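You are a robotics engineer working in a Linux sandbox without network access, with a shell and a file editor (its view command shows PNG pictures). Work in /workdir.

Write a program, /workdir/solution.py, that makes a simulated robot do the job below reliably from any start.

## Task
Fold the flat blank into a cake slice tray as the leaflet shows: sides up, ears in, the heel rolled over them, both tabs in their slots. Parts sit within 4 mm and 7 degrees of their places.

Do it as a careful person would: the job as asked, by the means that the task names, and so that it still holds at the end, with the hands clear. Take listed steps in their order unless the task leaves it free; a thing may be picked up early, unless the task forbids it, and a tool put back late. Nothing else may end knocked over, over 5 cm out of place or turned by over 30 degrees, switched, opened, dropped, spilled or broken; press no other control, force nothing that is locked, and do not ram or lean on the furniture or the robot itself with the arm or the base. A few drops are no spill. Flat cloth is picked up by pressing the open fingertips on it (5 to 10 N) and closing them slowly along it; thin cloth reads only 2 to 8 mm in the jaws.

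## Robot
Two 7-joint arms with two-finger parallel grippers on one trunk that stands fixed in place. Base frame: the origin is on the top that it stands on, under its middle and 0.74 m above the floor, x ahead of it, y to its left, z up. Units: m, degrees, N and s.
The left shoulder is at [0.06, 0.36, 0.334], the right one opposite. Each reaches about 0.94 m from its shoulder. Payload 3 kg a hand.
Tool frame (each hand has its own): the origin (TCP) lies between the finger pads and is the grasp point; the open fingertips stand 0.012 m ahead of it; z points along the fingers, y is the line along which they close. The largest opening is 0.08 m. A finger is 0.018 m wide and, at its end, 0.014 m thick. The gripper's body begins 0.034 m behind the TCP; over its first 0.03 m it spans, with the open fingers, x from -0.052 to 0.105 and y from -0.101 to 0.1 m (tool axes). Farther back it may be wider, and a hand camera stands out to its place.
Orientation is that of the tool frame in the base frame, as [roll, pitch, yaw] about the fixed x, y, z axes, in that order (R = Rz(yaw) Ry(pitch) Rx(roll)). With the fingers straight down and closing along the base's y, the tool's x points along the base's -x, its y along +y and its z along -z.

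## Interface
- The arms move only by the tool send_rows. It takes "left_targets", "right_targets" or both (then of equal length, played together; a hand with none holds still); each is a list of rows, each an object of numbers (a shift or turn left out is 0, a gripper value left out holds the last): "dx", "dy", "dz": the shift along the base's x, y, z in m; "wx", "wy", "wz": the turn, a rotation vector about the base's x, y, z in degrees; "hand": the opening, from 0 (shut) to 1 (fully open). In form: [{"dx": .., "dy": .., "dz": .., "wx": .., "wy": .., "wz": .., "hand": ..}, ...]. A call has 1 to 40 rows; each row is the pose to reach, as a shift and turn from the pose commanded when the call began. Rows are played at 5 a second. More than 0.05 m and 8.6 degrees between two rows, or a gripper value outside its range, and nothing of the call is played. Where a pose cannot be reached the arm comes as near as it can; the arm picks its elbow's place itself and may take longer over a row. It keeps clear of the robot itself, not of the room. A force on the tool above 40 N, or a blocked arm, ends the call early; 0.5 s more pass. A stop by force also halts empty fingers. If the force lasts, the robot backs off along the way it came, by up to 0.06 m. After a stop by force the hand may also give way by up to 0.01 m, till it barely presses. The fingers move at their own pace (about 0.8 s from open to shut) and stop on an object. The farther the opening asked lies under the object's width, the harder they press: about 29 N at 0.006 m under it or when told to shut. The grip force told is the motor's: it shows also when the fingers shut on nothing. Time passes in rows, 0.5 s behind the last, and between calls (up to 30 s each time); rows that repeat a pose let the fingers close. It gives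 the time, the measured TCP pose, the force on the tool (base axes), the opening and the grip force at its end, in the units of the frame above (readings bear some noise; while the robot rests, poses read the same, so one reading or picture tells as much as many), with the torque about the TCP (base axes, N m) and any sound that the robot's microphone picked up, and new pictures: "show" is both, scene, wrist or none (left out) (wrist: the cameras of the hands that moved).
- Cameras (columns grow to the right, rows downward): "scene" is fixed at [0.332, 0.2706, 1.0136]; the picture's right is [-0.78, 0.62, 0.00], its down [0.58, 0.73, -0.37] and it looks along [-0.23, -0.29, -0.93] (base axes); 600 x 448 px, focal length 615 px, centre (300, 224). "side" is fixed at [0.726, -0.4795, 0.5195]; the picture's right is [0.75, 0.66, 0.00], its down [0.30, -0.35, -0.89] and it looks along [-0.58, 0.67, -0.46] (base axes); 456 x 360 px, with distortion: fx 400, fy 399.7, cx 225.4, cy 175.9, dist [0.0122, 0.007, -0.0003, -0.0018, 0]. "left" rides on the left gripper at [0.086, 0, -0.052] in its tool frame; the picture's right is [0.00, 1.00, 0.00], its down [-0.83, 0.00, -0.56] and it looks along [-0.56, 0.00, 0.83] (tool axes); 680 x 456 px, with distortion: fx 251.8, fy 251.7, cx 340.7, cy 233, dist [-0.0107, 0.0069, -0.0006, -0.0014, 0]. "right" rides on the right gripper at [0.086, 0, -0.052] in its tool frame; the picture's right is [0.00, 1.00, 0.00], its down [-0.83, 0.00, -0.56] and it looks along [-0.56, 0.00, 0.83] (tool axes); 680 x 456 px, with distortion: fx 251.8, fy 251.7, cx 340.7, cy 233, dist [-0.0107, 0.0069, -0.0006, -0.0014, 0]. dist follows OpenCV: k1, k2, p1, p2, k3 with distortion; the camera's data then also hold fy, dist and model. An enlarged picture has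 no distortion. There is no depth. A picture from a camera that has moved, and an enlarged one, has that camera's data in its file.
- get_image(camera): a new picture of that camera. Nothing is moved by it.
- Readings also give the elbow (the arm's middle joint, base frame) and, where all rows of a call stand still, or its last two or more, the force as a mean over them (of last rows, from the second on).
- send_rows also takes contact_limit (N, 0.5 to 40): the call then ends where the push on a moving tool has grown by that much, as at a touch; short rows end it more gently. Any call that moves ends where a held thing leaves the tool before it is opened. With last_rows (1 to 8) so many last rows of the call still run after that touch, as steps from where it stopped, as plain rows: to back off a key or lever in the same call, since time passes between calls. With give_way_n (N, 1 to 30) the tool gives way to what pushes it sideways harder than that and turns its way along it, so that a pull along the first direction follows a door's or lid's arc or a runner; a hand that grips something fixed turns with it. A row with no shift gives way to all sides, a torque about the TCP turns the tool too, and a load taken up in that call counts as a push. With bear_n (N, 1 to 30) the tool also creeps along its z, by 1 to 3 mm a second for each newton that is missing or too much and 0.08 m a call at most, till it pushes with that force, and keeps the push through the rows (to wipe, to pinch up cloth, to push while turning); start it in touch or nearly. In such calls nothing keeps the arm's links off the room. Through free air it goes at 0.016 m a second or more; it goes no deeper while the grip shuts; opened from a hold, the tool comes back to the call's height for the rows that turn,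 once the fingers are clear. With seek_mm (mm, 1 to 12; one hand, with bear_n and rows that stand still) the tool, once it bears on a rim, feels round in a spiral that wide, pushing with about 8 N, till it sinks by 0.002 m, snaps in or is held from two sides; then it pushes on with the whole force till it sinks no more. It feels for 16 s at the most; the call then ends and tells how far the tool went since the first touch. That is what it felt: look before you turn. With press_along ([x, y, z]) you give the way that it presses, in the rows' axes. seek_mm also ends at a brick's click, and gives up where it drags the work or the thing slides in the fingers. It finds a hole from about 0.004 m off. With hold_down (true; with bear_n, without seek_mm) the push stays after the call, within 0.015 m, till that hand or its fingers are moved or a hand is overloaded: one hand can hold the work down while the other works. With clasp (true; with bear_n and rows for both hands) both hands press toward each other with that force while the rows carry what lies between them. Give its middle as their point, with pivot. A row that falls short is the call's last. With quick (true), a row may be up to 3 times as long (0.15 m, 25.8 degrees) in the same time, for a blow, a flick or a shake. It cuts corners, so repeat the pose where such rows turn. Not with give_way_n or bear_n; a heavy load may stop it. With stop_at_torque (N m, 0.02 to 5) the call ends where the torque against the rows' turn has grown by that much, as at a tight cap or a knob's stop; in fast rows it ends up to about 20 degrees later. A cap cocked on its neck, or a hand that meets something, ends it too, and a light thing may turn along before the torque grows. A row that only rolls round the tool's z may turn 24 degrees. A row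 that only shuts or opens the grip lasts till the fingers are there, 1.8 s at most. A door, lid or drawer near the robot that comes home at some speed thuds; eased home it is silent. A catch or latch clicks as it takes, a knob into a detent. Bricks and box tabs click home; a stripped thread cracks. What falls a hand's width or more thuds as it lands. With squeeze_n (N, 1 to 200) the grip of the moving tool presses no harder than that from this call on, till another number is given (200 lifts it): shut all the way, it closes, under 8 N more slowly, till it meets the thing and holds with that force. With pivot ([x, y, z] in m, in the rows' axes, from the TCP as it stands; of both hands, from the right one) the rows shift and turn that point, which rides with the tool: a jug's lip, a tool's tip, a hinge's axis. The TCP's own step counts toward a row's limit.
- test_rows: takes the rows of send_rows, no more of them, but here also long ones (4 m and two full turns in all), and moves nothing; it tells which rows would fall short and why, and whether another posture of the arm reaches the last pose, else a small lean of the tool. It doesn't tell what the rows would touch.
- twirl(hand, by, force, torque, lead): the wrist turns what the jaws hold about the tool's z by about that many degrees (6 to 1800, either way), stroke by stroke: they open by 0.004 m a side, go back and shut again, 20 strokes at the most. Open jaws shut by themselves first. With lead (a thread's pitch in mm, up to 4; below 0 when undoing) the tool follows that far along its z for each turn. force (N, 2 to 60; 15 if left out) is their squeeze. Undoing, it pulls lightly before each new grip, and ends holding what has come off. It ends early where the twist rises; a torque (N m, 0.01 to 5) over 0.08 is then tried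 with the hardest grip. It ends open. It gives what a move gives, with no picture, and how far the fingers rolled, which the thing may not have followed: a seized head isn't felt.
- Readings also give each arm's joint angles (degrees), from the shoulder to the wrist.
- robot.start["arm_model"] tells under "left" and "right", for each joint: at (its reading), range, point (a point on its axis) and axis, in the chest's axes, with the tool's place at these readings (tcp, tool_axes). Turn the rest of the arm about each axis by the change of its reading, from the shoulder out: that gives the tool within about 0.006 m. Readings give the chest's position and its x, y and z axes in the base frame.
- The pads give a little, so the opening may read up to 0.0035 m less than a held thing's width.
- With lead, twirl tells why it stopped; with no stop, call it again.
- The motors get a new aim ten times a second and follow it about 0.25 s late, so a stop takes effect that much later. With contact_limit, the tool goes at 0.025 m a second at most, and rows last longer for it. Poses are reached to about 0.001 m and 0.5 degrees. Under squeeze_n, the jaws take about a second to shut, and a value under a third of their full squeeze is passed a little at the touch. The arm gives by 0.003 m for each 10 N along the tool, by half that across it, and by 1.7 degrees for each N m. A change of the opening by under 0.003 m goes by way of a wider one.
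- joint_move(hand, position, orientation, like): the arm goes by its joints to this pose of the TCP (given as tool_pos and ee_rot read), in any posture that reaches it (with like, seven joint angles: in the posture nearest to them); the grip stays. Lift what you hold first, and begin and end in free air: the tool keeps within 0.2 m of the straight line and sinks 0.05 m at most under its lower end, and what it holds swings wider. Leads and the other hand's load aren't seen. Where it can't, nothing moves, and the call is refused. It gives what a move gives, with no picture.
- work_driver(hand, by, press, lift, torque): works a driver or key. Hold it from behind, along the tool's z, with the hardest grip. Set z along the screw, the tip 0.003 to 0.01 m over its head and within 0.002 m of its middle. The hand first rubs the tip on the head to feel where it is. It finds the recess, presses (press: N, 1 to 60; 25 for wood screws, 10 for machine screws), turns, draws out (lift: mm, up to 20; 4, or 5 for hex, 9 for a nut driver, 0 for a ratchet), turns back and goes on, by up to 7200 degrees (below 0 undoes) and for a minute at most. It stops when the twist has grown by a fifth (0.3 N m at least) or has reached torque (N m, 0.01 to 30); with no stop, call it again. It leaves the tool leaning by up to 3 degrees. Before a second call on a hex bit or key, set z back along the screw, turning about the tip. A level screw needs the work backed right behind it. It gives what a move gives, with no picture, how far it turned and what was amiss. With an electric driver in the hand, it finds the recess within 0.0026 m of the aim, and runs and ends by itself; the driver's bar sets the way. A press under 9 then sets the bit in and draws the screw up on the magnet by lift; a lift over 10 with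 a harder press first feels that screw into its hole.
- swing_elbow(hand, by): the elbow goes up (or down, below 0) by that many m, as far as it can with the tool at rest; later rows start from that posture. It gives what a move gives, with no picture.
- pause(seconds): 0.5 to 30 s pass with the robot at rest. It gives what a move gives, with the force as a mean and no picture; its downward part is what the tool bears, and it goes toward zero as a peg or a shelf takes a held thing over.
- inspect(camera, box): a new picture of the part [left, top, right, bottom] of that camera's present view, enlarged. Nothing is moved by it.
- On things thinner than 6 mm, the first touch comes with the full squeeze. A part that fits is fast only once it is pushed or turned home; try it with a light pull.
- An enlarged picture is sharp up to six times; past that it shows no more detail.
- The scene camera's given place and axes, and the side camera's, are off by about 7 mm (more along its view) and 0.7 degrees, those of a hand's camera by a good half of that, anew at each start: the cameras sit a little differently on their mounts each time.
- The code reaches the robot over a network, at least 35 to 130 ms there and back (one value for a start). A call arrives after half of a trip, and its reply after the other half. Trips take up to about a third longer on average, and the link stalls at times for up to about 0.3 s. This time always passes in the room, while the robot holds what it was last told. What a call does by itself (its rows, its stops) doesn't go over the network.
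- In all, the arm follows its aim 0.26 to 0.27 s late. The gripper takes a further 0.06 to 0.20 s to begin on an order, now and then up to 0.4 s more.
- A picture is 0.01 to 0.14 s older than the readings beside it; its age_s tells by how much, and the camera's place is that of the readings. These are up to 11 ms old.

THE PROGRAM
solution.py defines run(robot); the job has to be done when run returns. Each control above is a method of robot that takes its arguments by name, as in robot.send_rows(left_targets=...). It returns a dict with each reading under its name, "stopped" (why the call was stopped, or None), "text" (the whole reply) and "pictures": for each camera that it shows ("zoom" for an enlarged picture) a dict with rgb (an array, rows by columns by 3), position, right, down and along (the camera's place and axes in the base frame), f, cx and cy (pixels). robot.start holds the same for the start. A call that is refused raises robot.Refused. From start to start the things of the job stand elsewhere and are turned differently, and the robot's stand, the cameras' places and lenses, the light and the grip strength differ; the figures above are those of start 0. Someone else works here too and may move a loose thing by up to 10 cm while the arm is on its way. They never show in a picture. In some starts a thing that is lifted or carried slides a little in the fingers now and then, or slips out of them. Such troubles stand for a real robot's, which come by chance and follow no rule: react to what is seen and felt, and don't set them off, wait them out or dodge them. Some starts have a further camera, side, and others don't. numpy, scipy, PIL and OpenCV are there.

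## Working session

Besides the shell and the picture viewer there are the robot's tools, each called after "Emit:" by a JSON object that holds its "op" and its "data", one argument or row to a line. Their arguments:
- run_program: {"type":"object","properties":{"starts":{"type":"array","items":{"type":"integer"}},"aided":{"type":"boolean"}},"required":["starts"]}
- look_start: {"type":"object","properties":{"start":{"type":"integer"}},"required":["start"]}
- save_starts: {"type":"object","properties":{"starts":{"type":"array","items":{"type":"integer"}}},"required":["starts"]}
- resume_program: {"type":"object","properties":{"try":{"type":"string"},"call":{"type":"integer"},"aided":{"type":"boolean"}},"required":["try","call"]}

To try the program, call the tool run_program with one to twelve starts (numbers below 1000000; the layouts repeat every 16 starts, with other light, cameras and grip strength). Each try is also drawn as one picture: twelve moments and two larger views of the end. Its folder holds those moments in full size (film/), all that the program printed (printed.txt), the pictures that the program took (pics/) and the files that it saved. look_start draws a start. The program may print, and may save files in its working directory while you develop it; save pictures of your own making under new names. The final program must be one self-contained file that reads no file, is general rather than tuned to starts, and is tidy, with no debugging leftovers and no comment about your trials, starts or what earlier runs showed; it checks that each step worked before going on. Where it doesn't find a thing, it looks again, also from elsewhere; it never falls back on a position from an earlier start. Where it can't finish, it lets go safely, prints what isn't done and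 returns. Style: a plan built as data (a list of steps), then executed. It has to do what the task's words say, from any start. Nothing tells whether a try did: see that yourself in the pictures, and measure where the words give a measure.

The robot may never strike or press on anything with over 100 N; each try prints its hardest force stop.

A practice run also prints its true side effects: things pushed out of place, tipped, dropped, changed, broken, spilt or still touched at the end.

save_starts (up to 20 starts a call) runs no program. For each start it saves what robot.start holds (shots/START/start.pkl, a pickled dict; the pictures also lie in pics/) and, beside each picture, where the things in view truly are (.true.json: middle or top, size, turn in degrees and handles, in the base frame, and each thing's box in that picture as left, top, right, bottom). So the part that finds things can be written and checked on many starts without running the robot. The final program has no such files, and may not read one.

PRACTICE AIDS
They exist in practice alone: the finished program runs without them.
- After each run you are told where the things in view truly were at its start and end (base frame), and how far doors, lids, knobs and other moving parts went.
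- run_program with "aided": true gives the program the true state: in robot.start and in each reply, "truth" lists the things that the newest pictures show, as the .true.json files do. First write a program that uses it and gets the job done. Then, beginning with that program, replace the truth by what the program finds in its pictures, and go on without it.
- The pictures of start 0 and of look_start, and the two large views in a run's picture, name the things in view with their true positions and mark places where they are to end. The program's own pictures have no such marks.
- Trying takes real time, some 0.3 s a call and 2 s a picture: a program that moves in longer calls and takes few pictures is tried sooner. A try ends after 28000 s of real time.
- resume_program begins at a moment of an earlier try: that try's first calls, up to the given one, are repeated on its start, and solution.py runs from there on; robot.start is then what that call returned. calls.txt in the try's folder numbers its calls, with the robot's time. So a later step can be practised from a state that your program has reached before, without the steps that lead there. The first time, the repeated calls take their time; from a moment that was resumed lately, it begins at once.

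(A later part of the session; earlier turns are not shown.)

```bash
cd /workdir && ls && wc -l src/*.py solution.py && cat dev/build.sh
```

```text
__pycache__
dev
log.txt
pics
runs
shots
solution.py
src
start0
view
    98 src/a_geometry.py
   187 src/b_arm.py
    88 src/c_card.py
   185 src/d_vision.py
   101 src/e_hands.py
   203 src/f_plan.py
   151 src/g_rig.py
   525 src/h_job.py
  1626 solution.py
  3164 total
#!/bin/bash
cd /workdir; cat src/[a-h]_*.py "$@" > solution.py; python3 -m py_compile solution.py
```

```bash
cd /workdir && cat src/h_job.py
```

```text
# ---------------------------------------------------------------- the job

PLACE = [.01, .01, 4]                               # how far the card's place may be off before a look
SIDES, EARS, FLAP_FOLDS = slice(0, 2), slice(2, 4), slice(4, 7)
KNOWN = 1e-3                                        # the doubt of a fold that has not been touched
SPRUNG = 57                                         # the angle that a creased side springs back to
FLAP_SHAPES = (0, 0, 0), (0, 14, 6), (20, 30, 8), (33, 42, 10), (50, 60, 42), (90, 90, 90)      # by how far it had been rolled


class Job:
    def __init__(self, robot):
        self.rig = Rig(robot)
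        self.room = Room(self.rig.arms)
        self.card = Card([.2, 0, 0])
        self.loose = np.full(7, KNOWN)              # how far each fold may be off before a look
        self.at_work = slice(0, 0), ()              # the folds that are being made, and the angles that they may be left at
        self.gripping = None                        # the hand that pinches the sides at the tip
        self.setup = None

    # ------------------------------------------------------------ moving the arms

    def postures(self):
        return {hand: self.rig.joints(hand) for hand in HANDS}

    def park(self, hand):
        self.let_go(hand)
        self.rig.travel(self.room, self.card, hand, self.rig.arms[hand].parked)

    def make_room(self, hand, track):
        other = OTHER[hand]
        if apart(self.rig.arms[hand].spheres(track), self.rig.arms[other].spheres(self.rig.joints(other))).min() < .02:
            self.park(other)

    def take_up(self, hand, track):
        """Takes the arm to the first posture of a track; the other arm makes room for the whole track if it has to."""
        self.let_go(hand)
        self.make_room(hand, track)
        try:
            self.rig.travel(self.room, self.card, hand, track[0])
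        except NoWay:
            self.park(OTHER[hand])
            self.rig.travel(self.room, self.card, hand, track[0])

    def overlook(self, hand, height, earlier):
        """Takes a hand to where its camera sees the whole card, and notes that pose, which is unlike the earlier ones."""
        middle = moved(self.card.frame, Roads.MIDDLE[None])[0]
        ahead, aside, bearing = grid(np.arange(-.03, .13, .03), np.arange(-.12, .13, .04), np.arange(0, 360, 30)).T
        frames = flat(0 * bearing + middle[0], middle[1], bearing) @ flat(ahead, aside, 0)
        owner, track, ease = tracks(self.room, hand, frames, [fingers(0, 0, height, 0)])
        if not len(owner):
            raise Trouble(f'the {hand} hand cannot get over the card')
        value = ease - .004 * np.abs(track[:, 0] - self.rig.joints(hand)) @ [1, 1, 1, 1, 1, 1, .2]
        value -= (.03 if earlier else .15) * np.hypot(ahead - .03, aside)[owner]
        for T in earlier:
            value += 2e-4 * np.minimum(np.abs((bearing[owner] - yaw_of(T) + 180) % 360 - 180), 90)
            value += .15 * np.linalg.norm((frames[owner] - T)[:, :2, 3], axis=1)
        self.take_up(hand, track[value.argmax()])
        earlier.append(self.rig.pose(hand))

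    # ------------------------------------------------------------ looking

    def fixed_views(self):
        return [self.rig.view(camera) for camera in self.rig.mounts if camera not in HANDS]

    def measure(self, views, place=None, widely=False):
        """Fits the card to the views, widely also from other angles of the folds at work, and takes the best that they bear out.

        The first view is that of the hand that works next; the others may shift a little to agree with it.
        """
        best, (which, others) = (.12,), self.at_work
        for angles in (None, *others * widely):
            card, loose = Card(self.card.state[:3] if place is None else place, self.card.folds), self.loose.copy()
            if angles is not None:
                card.folds[which], loose[which] = angles, 12
            seen = views[:1] + [view.adrift() for view in views[1:]]
            card, doubt, agrees = fit(seen, card, np.r_[PLACE, loose], [view.mount for view in seen[1:]], (.001, .15))
            value = agrees.sum() + .04 * (angles is None)
            if value > best[0] and max(doubt[:3] / [.0015, .0015, .6]) < 1 and stray(seen, card) < .05:
                best = value, card, np.minimum(loose, np.maximum(doubt[3:] * 4, 2))
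        if len(best) > 1:
            self.card, self.loose = best[1:]
        return len(best) > 1

    def seek(self, views):
        place, score = find_card(views, self.card)
        if score > .45:
            self.card.state[:3] = place
        return score > .45

    def sight(self, views, widely):
        """Measures the card where it is believed to be, else nearby, else wherever one of the views shows it."""
        if self.measure(views, widely=widely) or self.measure(views[:1], widely=True):
            return True
        return any(self.measure([view], find_card([view], self.card, nearby)[0], True) for nearby in (True, False) for view in views)

    def look(self, *hands, widely=False):
        if not self.sight([self.rig.view(hand) for hand in hands], widely):
            raise Trouble('the card is not where it was')

    def look_around(self):
        """Finds the card wherever it lies: with the hands where they are, then with the fixed cameras and from elsewhere."""
        views, earlier = [self.rig.view(hand) for hand in HANDS], []
        for eye in HANDS * 2:
            if self.sight(views, True):
                return
            self.park(OTHER[eye])
            self.seek(self.fixed_views())
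            self.overlook(eye, .19, earlier)
            views = [self.rig.view(eye)]
        if not self.sight(views, True):
            raise Trouble('the card is not to be seen')

    def watch_leaflet(self, views):
        leaflet, score = find_leaflet(views)
        if score > .5:
            half, depth = Room.LEAFLET[:2]
            self.room.leaflet = leaflet
            self.room.note_on_table(moved(leaflet, np.array([[depth, half, 0], [depth, -half, 0]])))
        return score > .5

    def survey(self):
        """Finds the leaflet and the blank, from the fixed cameras and, failing that, from high over the table."""
        rig = self.rig
        for hand in HANDS:
            if rig.pose(hand)[2, 3] > HIGH + .05:
                rig.lift(hand, .32)
        views = self.fixed_views()
        for lookout in [(hand, facing) for facing in (180, 0) for hand in HANDS] + [None]:
            if self.watch_leaflet(views) & self.seek(views) or lookout is None:
                break
            hand, facing = lookout
            self.park(OTHER[hand])
            owner, track, ease = tracks(self.room, hand, flat(*grid([.2, .26], [-.06, 0, .06], [facing]).T), [fingers(0, 0, .31, 0)])
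            self.take_up(hand, track[(ease - .002 * np.abs(track[:, 0] - rig.joints(hand)).sum(axis=1)).argmax()])
            views = self.fixed_views() + [rig.view(hand)]
        if not self.seek(views):
            raise Trouble('the blank is not to be seen')
        if self.room.leaflet is None:
            self.room.leaflet = flat(1, 0, 0)

    def calibrate(self):
        """Looks at the flat blank from three sides with each hand, and so finds how all the cameras really sit."""
        rig, views = self.rig, []
        for hand in HANDS:
            earlier = []
            for height in (.19, .12, .15):
                self.overlook(hand, height, earlier)
                views.append(rig.view(hand))
                if len(views) == 1 and not self.seek(views):
                    self.survey()
                    raise Trouble('the blank was not where it was expected')
        fixed = self.fixed_views()
        mounts = list(rig.mounts.values())
        for mount in mounts:
            mount[:] = 0
        self.card = fit(views + fixed, self.card, np.r_[PLACE, self.loose], mounts, (.004, .4), (20, 12, 7, 3, 2, 2))[0]
        if max(stray([view], self.card) for view in views) > .03:
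            self.survey()
            raise Trouble('the blank did not lie still')
        self.watch_leaflet(views + fixed)
        self.room.note_on_table(moved(self.card.frame, self.card.dots()[:, :3]))

    # ------------------------------------------------------------ moving the card

    def pinch(self, hand):
        self.rig.jaws(hand, 0, squeeze_n=11)
        self.expect(SIDES, 90, 3)
        if not .009 < self.rig.gap(hand) < .026:
            raise Trouble(f'the sides are not between the fingers (gap {self.rig.gap(hand):.3f} m)')

    def grip(self, hand):
        """Pinches the sides upright at the tip, from the hover over the entry, or anew if the card has slid in the fingers."""
        rig = self.rig
        if self.gripping == hand and max(np.divide(distance(raised(rig.pose(hand)), self.card.frame @ raised(TIP_GRIP)), [.006, 5])) > 1:
            self.let_go(hand)
            self.look(hand, OTHER[hand])
        if self.gripping != hand:
            rig.go(hand, *self.card.frame @ TIP_WAY.poses[:2], gap=OPEN)
            self.gripping = hand
            rig.go(hand, self.card.frame @ TIP_GRIP, step=.008)
            self.pinch(hand)

    def pin(self, force):
        """Lays the tip hand on the top edges of the sides and presses; what it bears by friction alone would fade."""
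        for _ in range(8):
            self.rig.press(self.gripping, force)
            if self.rig.pose(self.gripping)[2, 3] < RESTING + TIP:
                return
            self.rig.call('pause', seconds=1.5)
        raise Trouble('the tip hand does not come to rest on the sides')

    def let_go(self, hand):
        """Takes a hand off the card. The sides spring out against the open fingers, so these back off the tip first."""
        rig = self.rig
        if self.setup and hand == self.setup.heel and self.setup.ways is HEEL_WAYS:
            rig.lift(hand, HIGH)
        if self.gripping == hand:
            rig.unload(hand)
            rig.jaws(hand, OPEN, squeeze_n=200)
            self.expect(SIDES, SPRUNG, 15)
            rig.lift(hand, .0195)
            rig.toward(hand, rig.pose(hand) @ np.linalg.inv(TIP_GRIP) @ TIP_ENTRY)
            self.gripping = None
        rig.lift(hand)

    def reach(self, hand, q, way, frames, approach):
        """How far along the frames the arm can take the card from each posture q, and leave it: track, frames passed, ease."""
        poses, n = np.array([*approach, *frames @ way.poses[-1]]), len(approach)
        tracks, eases = follow(self.room, hand, q, np.broadcast_to(poses, (len(q), *poses.shape)))
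        for track, ease in zip(tracks, eases):
            passed = np.flatnonzero(ease[n:] > 0)
            leaving = frames[passed, None] @ np.array(dense(way.poses[-2:], .02)[-2::-1])
            passed = passed[follow(self.room, hand, track[n + passed], leaving)[1][:, -1] > 0]
            if passed.any():
                yield track[:n + passed[-1] + 1], frames[:passed[-1] + 1], ease[n + passed[-1]]

    def leg(self, frames, ways):
        """The hand and the handle that best take the card on along the frames: hand, way, track and the frames passed."""
        best = None
        for hand, way in itertools.product(HANDS, ways):
            arm, now, approach = self.rig.arms[hand], self.rig.joints(hand), frames[0] @ np.array(dense(way.poses, .04)[:-1])
            q = np.r_[arm.postures(approach[:1])[1], arm.solve(now[None], approach[0], 12)[0]]
            within = np.cumprod([distance(T, frames[0])[1] < way.swing for T in frames]).sum()
            for track, passed, ease in self.reach(hand, q, way, frames[:within], approach):
                value = (1 - way.flaw) * len(passed) / len(frames) + 15 * ease - .02 * np.abs(track[0] - now).sum()
                if not best or value > best[0]:
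                    best = value, hand, way, track, passed
        if not best:
            raise Trouble('no hand can move the card from where it lies')
        return best[1:]

    def slide(self, hand, frames, **options):
        """Moves the hand that has hold of the card, so that the card goes through the frames."""
        grasp = np.linalg.inv(self.card.frame) @ self.rig.pose(hand)
        try:
            self.rig.go(hand, *frames[1:] @ grasp, **options)
        finally:
            self.card.put(self.rig.pose(hand) @ np.linalg.inv(grasp))

    def drag(self, hand, way, frames):
        """Presses the open fingers on the flap and slides the card through the frames."""
        rig = self.rig
        rig.go(hand, *(self.card.frame @ shifted(way.poses[-1], z * Z) for z in (.03, .002)), gap=OPEN)
        rig.press(hand, 9)
        with suppress(Stopped):
            self.slide(hand, frames, step=.004, turn=2)
        rig.lift(hand)
        self.look(hand)

    def carry(self, hand, frames):
        """Slides the tray through the frames by its tip; if it slides in the fingers, they let go and look."""
        self.rig.unload(hand)
        gap = self.rig.gap(hand)
        self.slide(hand, frames, step=.012, turn=3, carrying=True)
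        if abs(self.rig.gap(hand) - gap) > .002:
            self.let_go(hand)
            self.look(hand)

    def move_on(self, frames, handles):
        """Takes the card some way along the frames, by the hand that holds it or else by the best of the handles."""
        rig, hand = self.rig, self.gripping
        for track, passed, _ in self.reach(hand, rig.joints(hand)[None], TIP_WAY, frames, []) if hand else ():
            self.make_room(hand, track)
            return self.carry(hand, passed)
        hand, way, track, frames = self.leg(frames, handles)
        self.let_go(OTHER[hand])
        if self.gripping or np.abs(track[0] - rig.joints(hand)).max() > .3:
            self.take_up(hand, track)
            self.look(hand)
        if distance(self.card.frame, frames[0])[0] > .01:
            return
        if way is TIP_WAY:
            self.grip(hand)
            self.carry(hand, frames)
        else:
            self.make_room(hand, track)
            self.drag(hand, way, frames)

    def handles(self):
        """The ways in which a hand can take hold of the card, folded as it is."""
        sides, flap = self.card.folds[SIDES], self.card.folds[FLAP_FOLDS]
        return [TIP_WAY] * int(sides.min() > 45) + ON_FLAP * int(flap.sum() < 13) + ON_CREASE * int(sides.max() < 10)

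    def arrange(self, ways, following):
        """Moves the card to a place where both hands can work along these ways, and takes the arms there."""
        def here():
            return best_setup(self.room, self.card, ways, following, self.card.frame[None], np.zeros(1), self.postures(), self.gripping)

        rig, setup = self.rig, here()
        if not setup or setup.merit < (.012 if following else .007):
            handles = self.handles()
            roads = Roads(self.room, self.card, [way.poses[-1] for way in handles])
            costs = np.r_[0, .003 + .012 * roads.costs(self.card.frame)[0]]
            goal = best_setup(self.room, self.card, ways, following, np.r_[self.card.frame[None], roads.frames], costs, self.postures())
            if not goal and not setup:
                raise Trouble('there is no place where both hands can work')
            for _ in range(40 if goal else 0):
                left = roads.way_length(self.card.frame, goal.frame)
                if setup and (setup.merit > goal.merit - .003 or left < .006):
                    break
                self.move_on(np.array(dense(roads.route(self.card.frame, goal.frame), .02, 8)[:16]), handles)
                setup = here() if roads.way_length(self.card.frame, goal.frame) < .05 else None
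            if not setup:
                raise Trouble('the card does not get to its place')
        keeps = self.gripping == setup.tip and np.abs(setup.postures[setup.tip] - rig.joints(setup.tip)).max() < .1
        self.let_go(setup.heel)
        if not keeps:
            self.take_up(setup.tip, setup.postures[setup.tip][None])
        rig.travel(self.room, self.card, setup.heel, setup.postures[setup.heel])
        self.look(setup.heel, setup.tip)
        if max(np.divide(distance(self.card.frame, setup.frame), [.012, 6])) > 1:
            raise Trouble('the card is not where the hands expect it')
        self.setup = setup

    # ------------------------------------------------------------ folding

    def expect(self, which, angles, loose):
        self.card.folds[which], self.loose[which] = angles, loose

    def take_stations(self, ways, following=None):
        """Has both hands ready for these ways, the heel hand hovering, and the card freshly measured."""
        if not self.setup or self.setup.ways is not ways:
            self.arrange(ways, following)
        return self.setup.tip, self.setup.heel, self.setup.facing

    def hover(self):
        """Takes the heel hand up and back to where its way begins, and measures the card."""
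        setup, start = self.setup, self.card.frame @ self.setup.way.poses[0]
        self.rig.lift(setup.heel, start[2, 3] - TIP)
        self.rig.go(setup.heel, start)
        self.look(setup.heel, setup.tip, widely=True)

    def pick_up_edge(self, hand, crease, facing, width, radius):
        """Lifts a flat panel by the friction of a finger's back on its edge, far enough to stay up a little."""
        rig, inward = self.rig, crease[:3, 0]
        start = crease @ knuckle(facing, -width - .005, .075)
        rig.go(hand, start, gap=0)
        rig.skim(hand, start)
        rig.touch(hand, inward, 4.5, .012)
        for first, last, lean in ((0, 26, 0), (26, 54, 33)):
            t, here = np.radians(np.linspace(first, last, 23)), rig.pose(hand)
            arc = radius * (np.outer(np.cos(t[0]) - np.cos(t), inward) + np.outer(np.sin(t) - np.sin(t[0]), Z))
            way = inward * np.cos(np.radians(lean)) - Z * np.sin(np.radians(lean))
            rig.play(hand, [shifted(here, d) for d in arc[1:]], bear_n=4.5, press_along=way.tolist())
        rig.nudge(hand, -inward * .012 + Z * .004, step=.004)
        rig.go(hand, crease @ knuckle(facing, -width - .008, .05), step=.008)

    def fold_side(self, k):
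        """Creases a side past upright, so that it stays up."""
        rig, i = self.rig, (1 - k) // 2
        tip, heel, _ = self.take_stations(SIDE_WAYS[k], SIDE_WAYS[-1] if k == 1 else None)
        self.at_work = i, (0, 20, 40, SPRUNG)
        over, hold = self.card.frame @ self.setup.way.poses
        rig.go(heel, over, shifted(hold, .002 * Z), gap=OPEN)
        rig.press(heel, 24)
        rig.go(tip, self.card.frame @ side_crease(k) @ knuckle(90 * k, -WALL - .005, HOVER), gap=0)
        self.look(tip, heel)
        for _ in range(3):
            if distance(self.card.frame @ self.setup.way.poses[-1], hold)[0] > .008:
                raise Trouble('the blank has moved')
            if self.card.folds[i] < 14:
                self.expect(i, 18, 15)
                self.pick_up_edge(tip, self.card.frame @ side_crease(k), 90 * k, WALL, WALL)
                self.look(tip, heel, widely=True)
        if self.card.folds[i] < 14:
            raise Trouble('the side did not come up')
        crease, t = self.card.frame @ side_crease(k), np.radians(np.linspace(self.card.folds[i], 70, 8))
        edge = WALL * np.c_[-np.cos(t), np.sin(t)]
        way = np.r_[edge - np.c_[np.full(8, .001), np.linspace(min(.013, edge[0, 1] - .003), .008, 8)], [[0, .047], [.012, .045], [.02, .042]]]
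        rig.go(tip, crease @ knuckle(90 * k, way[0, 0] - .005, way[0, 1]), step=.01)
        self.expect(i, 40, 25)
        rig.go(tip, *(crease @ knuckle(90 * k, u, z) for u, z in way), step=.003)
        rig.go(tip, *(crease @ knuckle(90 * k, u, z) for u, z in ((0, .047), (-.045, .05), (-.05, HOVER))), step=.01)
        self.expect(i, SPRUNG, 15)
        self.hover()
        if self.card.folds[i] < 45:
            raise Trouble('the side does not stay up')

    def fold_ear(self, k):
        """With the sides held upright, turns an ear in till it nearly lies on its side, so that it stays across the heel."""
        rig, i = self.rig, 2 + (1 - k) // 2
        tip, heel, facing = self.take_stations(EARS_WAYS, HEEL_WAYS)
        self.at_work = i, (0, 30, 60, 90)
        self.grip(tip)
        self.pin(20)
        self.look(heel, tip)
        sweep = [self.card.frame @ T for T in ear_sweep(k, facing, np.arange(-15, 172, 6))]
        rig.go(heel, raised(sweep[0], .08), sweep[0], gap=OPEN)
        self.expect(i, 50, 40)
        rig.go(heel, *sweep[1:], *sweep[-3:14:-2])
        self.expect(i, 90, 10)
        self.hover()
        if self.card.folds[i] < 80:
            raise Trouble('the ear does not stay in')

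    def raise_heel(self):
        """Swings the flap up over the ears; the sides lean out meanwhile, or the ears would bar the heel wall."""
        rig = self.rig
        tip, heel, facing = self.take_stations(HEEL_WAYS)
        self.at_work = FLAP_FOLDS, FLAP_SHAPES
        self.grip(tip)
        rig.unload(tip)
        rig.jaws(tip, .044)
        self.expect(SIDES, 65, 6)
        rig.press(tip, 15)
        self.look(heel, tip)
        for _ in range(3):
            if self.card.folds[FLAP_FOLDS].sum() < 13:
                self.expect(FLAP_FOLDS, (0, 12, 6), (2, 10, 4))
                self.pick_up_edge(heel, self.card.frame @ pose(TAB * Y), facing, FLAP, .065)
                self.look(heel, tip, widely=True)
        if self.card.folds[FLAP_FOLDS].sum() < 13:
            raise Trouble('the flap did not come up')
        rig.go(heel, *(self.card.frame @ knuckle(facing, -.13, z, v=TAB) for z in (.05, .007)), gap=0, step=.015)
        self.expect(FLAP_FOLDS, (25, 35, 8), (25, 20, 8))
        rig.trace(heel, self.card.frame, facing, RAISE_HEEL)
        self.expect(FLAP_FOLDS, (65, 76, 19), (8, 8, 5))
        rig.nudge(tip, .013 * Z)
        self.pinch(tip)
        rig.jaws(tip, rig.gap(tip) + .0045)         # sides that lean in at all would bar the inner wall
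        self.pin(18)
        self.expect(slice(0, 4), (88, 88, 106, 106), 3)
        self.look(heel, tip)
        if self.card.folds[4] < 50:
            raise Trouble('the heel wall has not come up')

    def roll_heel(self):
        """Folds the inner wall down over the ears, and ends with the fingers astride the heel."""
        rig, heel, facing = self.rig, self.setup.heel, self.setup.facing
        rig.go(heel, self.card.frame @ knuckle(facing, *ROLL_HEEL[0]), step=.003)
        rig.trace(heel, self.card.frame, facing, ROLL_HEEL)
        self.expect(FLAP_FOLDS, (90, 104, 57), (2, 5, 8))

    def close_heel(self):
        """Pinches the inner wall flat. Its tabs ride on the floor, so it has to rise a little: the hand rocks it up."""
        rig, heel = self.rig, self.setup.heel
        rocking = [self.card.frame @ heel_pinch(self.setup.facing, lean) for lean in (-3, -3, -3, -1.5, 0, 1.5, 3, 4, 2, 0, -1.5, -3)]
        rig.go(heel, self.card.frame @ heel_pinch(self.setup.facing, -3, .004), step=.01)
        for squeeze in (16, 16, 16, 22, 30):
            rig.play(heel, rocking, 0, jolts=1, squeeze_n=squeeze)
            if rig.gap(heel) < .0075:
                break
        if not .003 < rig.gap(heel) < .009:
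            raise Trouble(f'the inner wall does not lie against the heel wall (gap {rig.gap(heel):.4f} m)')
        rig.jaws(heel, .03, squeeze_n=200)
        self.expect(FLAP_FOLDS, 90, 4)

    def set_tabs(self):
        """Brings the tabs over their slots and presses on the top of the heel till both have clicked home."""
        rig, heel = self.rig, self.setup.heel
        top = self.card.frame @ fingers(.0025, 0, WALL + .004, self.setup.facing)
        for _ in range(3):
            self.close_heel()
            rig.lift(heel, .075)
            rig.go(heel, shifted(top, .008 * Z), gap=0)
            rig.go(heel, top)
            for force in (9, 16):
                rig.press(heel, force, .008)
                if rig.clicks >= 2:
                    return
            rig.lift(heel, .075)
            rig.jaws(heel, .04)
        raise Trouble('the tabs do not click')

    def finish(self):
        self.hover()
        self.let_go(self.setup.tip)
        self.expect(slice(0, 7), FOLDED, 4)
        self.look(*HANDS, widely=True)
        if np.abs(self.card.folds - FOLDED).max() > 7:
            raise Trouble('the tray springs open')
        for hand in HANDS:
            self.rig.lift(hand, HIGH)

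    def recover(self):
        """After trouble: both hands off the card, and the card measured anew."""
        self.withdraw()
        self.setup = None
        if self.room.leaflet is not None:
            self.watch_leaflet(self.fixed_views())
            self.look_around()

    def withdraw(self):
        for hand in sorted(HANDS, key=lambda hand: hand == self.gripping):
            try:
                self.let_go(hand)
            except Trouble as trouble:
                print('letting go:', trouble)


# What is done, by which method with which arguments, and how many steps to go back after trouble.
PLAN = [('find the blank and the leaflet', Job.survey, (), 0),
        ('measure the blank and the cameras', Job.calibrate, (), 0),
        ('fold the left side up', Job.fold_side, (1,), 0),
        ('fold the right side up', Job.fold_side, (-1,), 0),
        ('turn the left ear in', Job.fold_ear, (1,), 0),
        ('turn the right ear in', Job.fold_ear, (-1,), 0),
        ('raise the heel wall', Job.raise_heel, (), 0),
        ('roll the heel over the ears', Job.roll_heel, (), 1),
        ('press the tabs into their slots', Job.set_tabs, (), 2),
        ('let go and see that the tray holds', Job.finish, (), 3)]
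ATTEMPTS = 5


def run(robot, job=None, at=0):
    job, troubles, shaken = job or Job(robot), [0] * len(PLAN), False
    while at < len(PLAN):
        name, step, arguments, back = PLAN[at]
        try:
            if shaken:
                job.recover()
            step(job, *arguments)
            at, shaken = at + 1, False
        except Trouble as trouble:
            print(f'{name}: {trouble}')
            troubles[at] += 1
            if troubles[at] == ATTEMPTS:
                break
            at, shaken = at - back, True
    else:
        print('the tray is folded')
        return
    job.withdraw()
    print('not done:', '; '.join(entry[0] for entry in PLAN[at:]))
```

Emit:
{"op": "run_program", "data": {
  "starts": [0,1,3,5],
  "aided": true
}}

```text
start 0: the program ran to its end; ended at 563 s after 243 calls; force stops 0; side effects: none; picture: runs/062_start0/film.png
truly, at the start (base frame, m): cake slice blank middle [0.193, 0.028, 0.001], turned -153.0 degrees; letter k block middle [0.23, 0.48, 0.012], turned 98.0 degrees; cake slice blank left ear middle [0.229, 0.157, 0.001], turned to -0.0 degrees (shut 107.0, open 0.0); cake slice blank left side middle [0.249, 0.045, 0.001], turned to -0.0 degrees (shut 90.0, open 0.0); letter b block middle [0.22, 0.55, 0.012], turned 84.0 degrees
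truly, at the end (base frame, m): cake slice blank middle [0.257, -0.21, 0.001], turned -159.0 degrees; cake slice blank wall top middle [0.227, -0.132, 0.061], turned to 87.1 degrees (shut 90.0, open 0.0); cake slice blank right side middle [0.229, -0.223, 0.031], turned to 85.7 degrees (shut 90.0, open 0.0); cake slice blank heel wall middle [0.226, -0.129, 0.031], turned to 90.7 degrees (shut 90.0, open 0.0); cake slice blank left side middle [0.286, -0.201, 0.031], turned to 86.3 degrees (shut 90.0, open 0.0); cake slice blank inner wall middle [0.228, -0.134, 0.033], turned to 92.1 degrees (shut 90.0, open 0.0); cake slice blank left ear middle [0.259, -0.119, 0.031], turned to 107.0 degrees (shut 107.0, open 0.0); cake slice blank right ear middle [0.194, -0.144, 0.032], turned to 106.9 degrees (shut 107.0, open 0.0); leaflet middle [-0.204, 0.035, 0.133], turned 86.0 degrees
truly, parts that move: cake slice blank left ear turns from 107 (shut) to 0 (open) degrees: -0 at the start, -0 to 108.5 on the way, 107 at the end; cake slice blank left side turns from 90 (shut) to 0 (open) degrees: -0 at the start, -0 to 116.1 on the way, 86.3 at the end; cake slice blank heel wall turns from 90 (shut) to 0 (open) degrees: -0 at the start, -0.2 to 91.7 on the way, 90.7 at the end; cake slice blank wall top turns from 90 (shut) to 0 (open) degrees: -0 at the start, -0 to 101.2 on the way, 87.1 at the end; cake slice blank inner wall turns from 90 (shut) to 0 (open) degrees: -0 at the start, -0 to 102.9 on the way, 92.1 at the end; cake slice blank right side turns from 90 (shut) to 0 (open) degrees: -0 at the start, -0 to 117.1 on the way, 85.7 at the end; cake slice blank right ear turns from 107 (shut) to 0 (open) degrees: -0 at the start, -0 to 108.2 on the way, 106.9 at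 the end
[176] raise the heel wall: the right arm has no free way
[243] the tray is folded

start 1: the program ran to its end; ended at 616 s after 340 calls; force stops 2, the hardest at 46 N; side effects: none; picture: runs/062_start1/film.png
truly, at the start (base frame, m): cake slice blank middle [0.17, -0.008, 0.001], turned 9.0 degrees; leaflet middle [0.437, 0.021, 0.133], turned -75.0 degrees; cake slice blank right ear middle [0.275, -0.091, 0.001], turned to -0.0 degrees (shut 107.0, open 0.0); cake slice blank right side middle [0.226, 0.011, 0.001], turned to -0.0 degrees (shut 90.0, open 0.0)
truly, at the end (base frame, m): cake slice blank middle [0.283, -0.177, 0.001], turned -172.0 degrees; cake slice blank inner wall middle [0.266, -0.055, 0.075], turned to 8.1 degrees (shut 90.0, open 0.0); cake slice blank wall top middle [0.265, -0.049, 0.046], turned to 49.4 degrees (shut 90.0, open 0.0); cake slice blank left ear middle [0.322, -0.083, 0.038], turned to 85.7 degrees (shut 107.0, open 0.0); cake slice blank right ear middle [0.217, -0.097, 0.038], turned to 83.1 degrees (shut 107.0, open 0.0); cake slice blank heel wall middle [0.268, -0.07, 0.022], turned to 44.7 degrees (shut 90.0, open 0.0); cake slice blank left side middle [0.327, -0.177, 0.027], turned to 59.3 degrees (shut 90.0, open 0.0); cake slice blank right side middle [0.24, -0.19, 0.026], turned to 56.5 degrees (shut 90.0, open 0.0); leaflet middle [0.437, 0.021, 0.133], turned -75.0 degrees; letter y block middle [0.15, -0.49, 0.012], turned 93.0 degrees
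truly, parts that move: cake slice blank right ear turns from 107 (shut) to 0 (open) degrees: -0 at the start, -0 to 106.9 on the way, 83.1 at the end; cake slice blank right side turns from 90 (shut) to 0 (open) degrees: -0 at the start, -0 to 114.3 on the way, 56.5 at the end; cake slice blank left side turns from 90 (shut) to 0 (open) degrees: -0 at the start, -0 to 119 on the way, 59.3 at the end; cake slice blank heel wall turns from 90 (shut) to 0 (open) degrees: -0 at the start, -0.1 to 90.6 on the way, 44.7 at the end; cake slice blank left ear turns from 107 (shut) to 0 (open) degrees: -0 at the start, -0 to 107 on the way, 85.7 at the end; cake slice blank wall top turns from 90 (shut) to 0 (open) degrees: -0 at the start, -0 to 85.6 on the way, 49.4 at the end; cake slice blank inner wall turns from 90 (shut) to 0 (open) degrees: -0 at the start, -0 to 19.4 on the way, 8.1 at the end
[7] REFUSED joint_move was refused: it found no way there; nothing moved {'left': [84, 7, -10, 133, 0, 40, -61], 'right': [2, -10, 0, 130, 0, 60, 2]} left [79.0, 28.0, -5.0, 111.0, 4.0, 41.0, -138.0] [ 0.226 -0.239  0.132]
[8] REFUSED joint_move was refused: it found no way there; nothing moved {'left': [78, 17, -4, 123, 0, 40, -99], 'right': [2, -10, 0, 130, 0, 60, 2]} left [79.0, 28.0, -5.0, 111.0, 4.0, 41.0, -138.0] [ 0.226 -0.239  0.132]
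[9] REFUSED joint_move was refused: it found no way there; nothing moved {'left': [80, 23, -6, 117, 3, 41, -119], 'right': [2, -10, 0, 130, 0, 60, 2]} left [79.0, 28.0, -5.0, 111.0, 4.0, 41.0, -138.0] [ 0.226 -0.239  0.132]
[10] REFUSED joint_move was refused: it found no way there; nothing moved {'left': [80, 23, -6, 117, 3, 41, -118], 'right': [0, -40, 0, 135, 0, 85, 0]} left [79.0, 28.0, -5.0, 111.0, 4.0, 41.0, -138.0] [ 0.226 -0.239  0.132]
[10] REFUSED joint_move was refused: it found no way there; nothing moved {'left': [80, 23, -6, 117, 3, 41, -118], 'right': [0, -40, 0, 135, 0, 85, 0]} left [79.0, 28.0, -5.0, 111.0, 4.0, 41.0, -138.0] [ 0.226 -0.239  0.132]
[10] REFUSED joint_move was refused: it found no way there; nothing moved {'left': [80, 23, -6, 117, 3, 41, -118], 'right': [0, -40, 0, 135, 0, 85, 0]} left [79.0, 28.0, -5.0, 111.0, 4.0, 41.0, -138.0] [ 0.226 -0.239  0.132]
[10] measure the blank and the cameras: the left arm does not get to its posture
[242] raise the heel wall: the right arm has no free way
[287] roll the heel over the ears: the left hand stopped in row 13 (left hand): the force on the tool passed its limit at 43 N (the readings are from after the stop); the commanded pose is now the measured one
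[327] roll the heel over the ears: the left hand stopped in row 14 (left hand): the force on the tool passed its limit at 46 N (the readings are from after the stop); the commanded pose is now the measured one
[334] not done: roll the heel over the ears; press the tabs into their slots; let go and see that the tray holds

start 3: the program ran to its end; ended at 424 s after 204 calls; force stops 0; side effects: none; picture: runs/062_start3/film.png
truly, at the start (base frame, m): cake slice blank middle [0.17, -0.032, 0.001], turned 68.0 degrees; leaflet middle [0.504, 0.01, 0.133], turned -89.0 degrees; cake slice blank inner wall middle [0.338, -0.098, 0.001], turned to -0.0 degrees (shut 90.0, open 0.0); cake slice blank left ear middle [0.228, -0.152, 0.001], turned to -0.0 degrees (shut 107.0, open 0.0); cake slice blank wall top middle [0.31, -0.087, 0.001], turned to -0.0 degrees (shut 90.0, open 0.0); cake slice blank right ear middle [0.295, 0.016, 0.001], turned to -0.0 degrees (shut 107.0, open 0.0); cake slice blank heel wall middle [0.28, -0.075, 0.001], turned to -0.0 degrees (shut 90.0, open 0.0); letter y block middle [0.15, -0.49, 0.012], turned 93.0 degrees
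truly, at the end (base frame, m): cake slice blank middle [0.293, 0.094, 0.001], turned 12.0 degrees; cake slice blank left ear middle [0.26, -0.001, 0.038], turned to 90.6 degrees (shut 107.0, open 0.0); cake slice blank wall top middle [0.324, -0.053, 0.001], turned to -0.2 degrees (shut 90.0, open 0.0); cake slice blank heel wall middle [0.317, -0.021, 0.001], turned to -0.0 degrees (shut 90.0, open 0.0); cake slice blank inner wall middle [0.33, -0.082, 0.001], turned to 0.3 degrees (shut 90.0, open 0.0); cake slice blank right ear middle [0.389, 0.01, 0.026], turned to 0.4 degrees (shut 107.0, open 0.0); cake slice blank right side middle [0.334, 0.109, 0.027], turned to 58.8 degrees (shut 90.0, open 0.0); cake slice blank left side middle [0.249, 0.091, 0.027], turned to 59.1 degrees (shut 90.0, open 0.0); leaflet middle [0.504, 0.01, 0.133], turned -89.0 degrees
truly, parts that move: cake slice blank inner wall turns from 90 (shut) to 0 (open) degrees: -0 at the start, -0 to 0.4 on the way, 0.3 at the end; cake slice blank left ear turns from 107 (shut) to 0 (open) degrees: -0 at the start, -0 to 90.7 on the way, 90.6 at the end; cake slice blank wall top turns from 90 (shut) to 0 (open) degrees: -0 at the start, -0.4 to 0.2 on the way, -0.2 at the end; cake slice blank right ear turns from 107 (shut) to 0 (open) degrees: -0 at the start, -0 to 0.5 on the way, 0.4 at the end; cake slice blank heel wall turns from 90 (shut) to 0 (open) degrees: -0 at the start, -0.1 to 0.4 on the way, -0 at the end; cake slice blank left side turns from 90 (shut) to 0 (open) degrees: -0 at the start, -0 to 119.7 on the way, 59.1 at the end; cake slice blank right side turns from 90 (shut) to 0 (open) degrees: -0 at the start, -0 to 118.9 on the way, 58.8 at the end
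[147] turn the left ear in: the ear does not stay in
[199] turn the left ear in: the ear does not stay in
[204] not done: turn the left ear in; turn the right ear in; raise the heel wall; roll the heel over the ears; press the tabs into their slots; let go and see that the tray holds

start 5: the program ran to its end; ended at 682 s after 383 calls; force stops 1, the hardest at 42 N; side effects: none; picture: runs/062_start5/film.png
truly, at the start (base frame, m): cake slice blank middle [0.139, 0.013, 0.001], turned 2.0 degrees; leaflet middle [0.41, -0.126, 0.133], turned -103.0 degrees; cake slice blank right ear middle [0.232, -0.082, 0.001], turned to -0.0 degrees (shut 107.0, open 0.0); cake slice blank right side middle [0.196, 0.025, 0.001], turned to -0.0 degrees (shut 90.0, open 0.0)
truly, at the end (base frame, m): cake slice blank middle [0.334, 0.14, 0.001], turned -44.0 degrees; cake slice blank wall top middle [0.276, 0.079, 0.061], turned to 86.8 degrees (shut 90.0, open 0.0); cake slice blank heel wall middle [0.274, 0.077, 0.031], turned to 90.6 degrees (shut 90.0, open 0.0); cake slice blank inner wall middle [0.278, 0.081, 0.033], turned to 92.5 degrees (shut 90.0, open 0.0); cake slice blank right ear middle [0.301, 0.054, 0.031], turned to 106.9 degrees (shut 107.0, open 0.0); cake slice blank left ear middle [0.251, 0.102, 0.031], turned to 107.0 degrees (shut 107.0, open 0.0); cake slice blank right side middle [0.358, 0.12, 0.031], turned to 86.3 degrees (shut 90.0, open 0.0); cake slice blank left side middle [0.314, 0.162, 0.031], turned to 87.5 degrees (shut 90.0, open 0.0); leaflet middle [0.41, -0.126, 0.133], turned -103.0 degrees
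truly, parts that move: cake slice blank right ear turns from 107 (shut) to 0 (open) degrees: -0 at the start, -0 to 107.2 on the way, 106.9 at the end; cake slice blank right side turns from 90 (shut) to 0 (open) degrees: -0 at the start, -0 to 117.4 on the way, 86.3 at the end; cake slice blank heel wall turns from 90 (shut) to 0 (open) degrees: -0 at the start, -0.1 to 91.3 on the way, 90.6 at the end; cake slice blank wall top turns from 90 (shut) to 0 (open) degrees: -0 at the start, -0.1 to 102.5 on the way, 86.8 at the end; cake slice blank inner wall turns from 90 (shut) to 0 (open) degrees: -0 at the start, -0 to 105.1 on the way, 92.5 at the end; cake slice blank left side turns from 90 (shut) to 0 (open) degrees: -0 at the start, -0 to 117.1 on the way, 87.5 at the end; cake slice blank left ear turns from 107 (shut) to 0 (open) degrees: -0 at the start, -0 to 107.8 on the way, 107 at the end
[13] REFUSED joint_move was refused: it found no way there; nothing moved {'left': [26, 32, 61, 130, -40, 48, -128], 'right': [6, -20, 5, 140, 2, 60, 10]} left [18.0, 46.0, 78.0, 128.0, -57.0, 57.0, -137.0] [ 0.025 -0.161  0.162]
[206] turn the left ear in: the right hand falls short of its way
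[288] roll the heel over the ears: the right hand stopped in row 15 (right hand): the force on the tool passed its limit at 42 N (the readings are from after the stop); the commanded pose is now the measured one
[318] raise the heel wall: the card is not where it was
[382] the tray is folded
```

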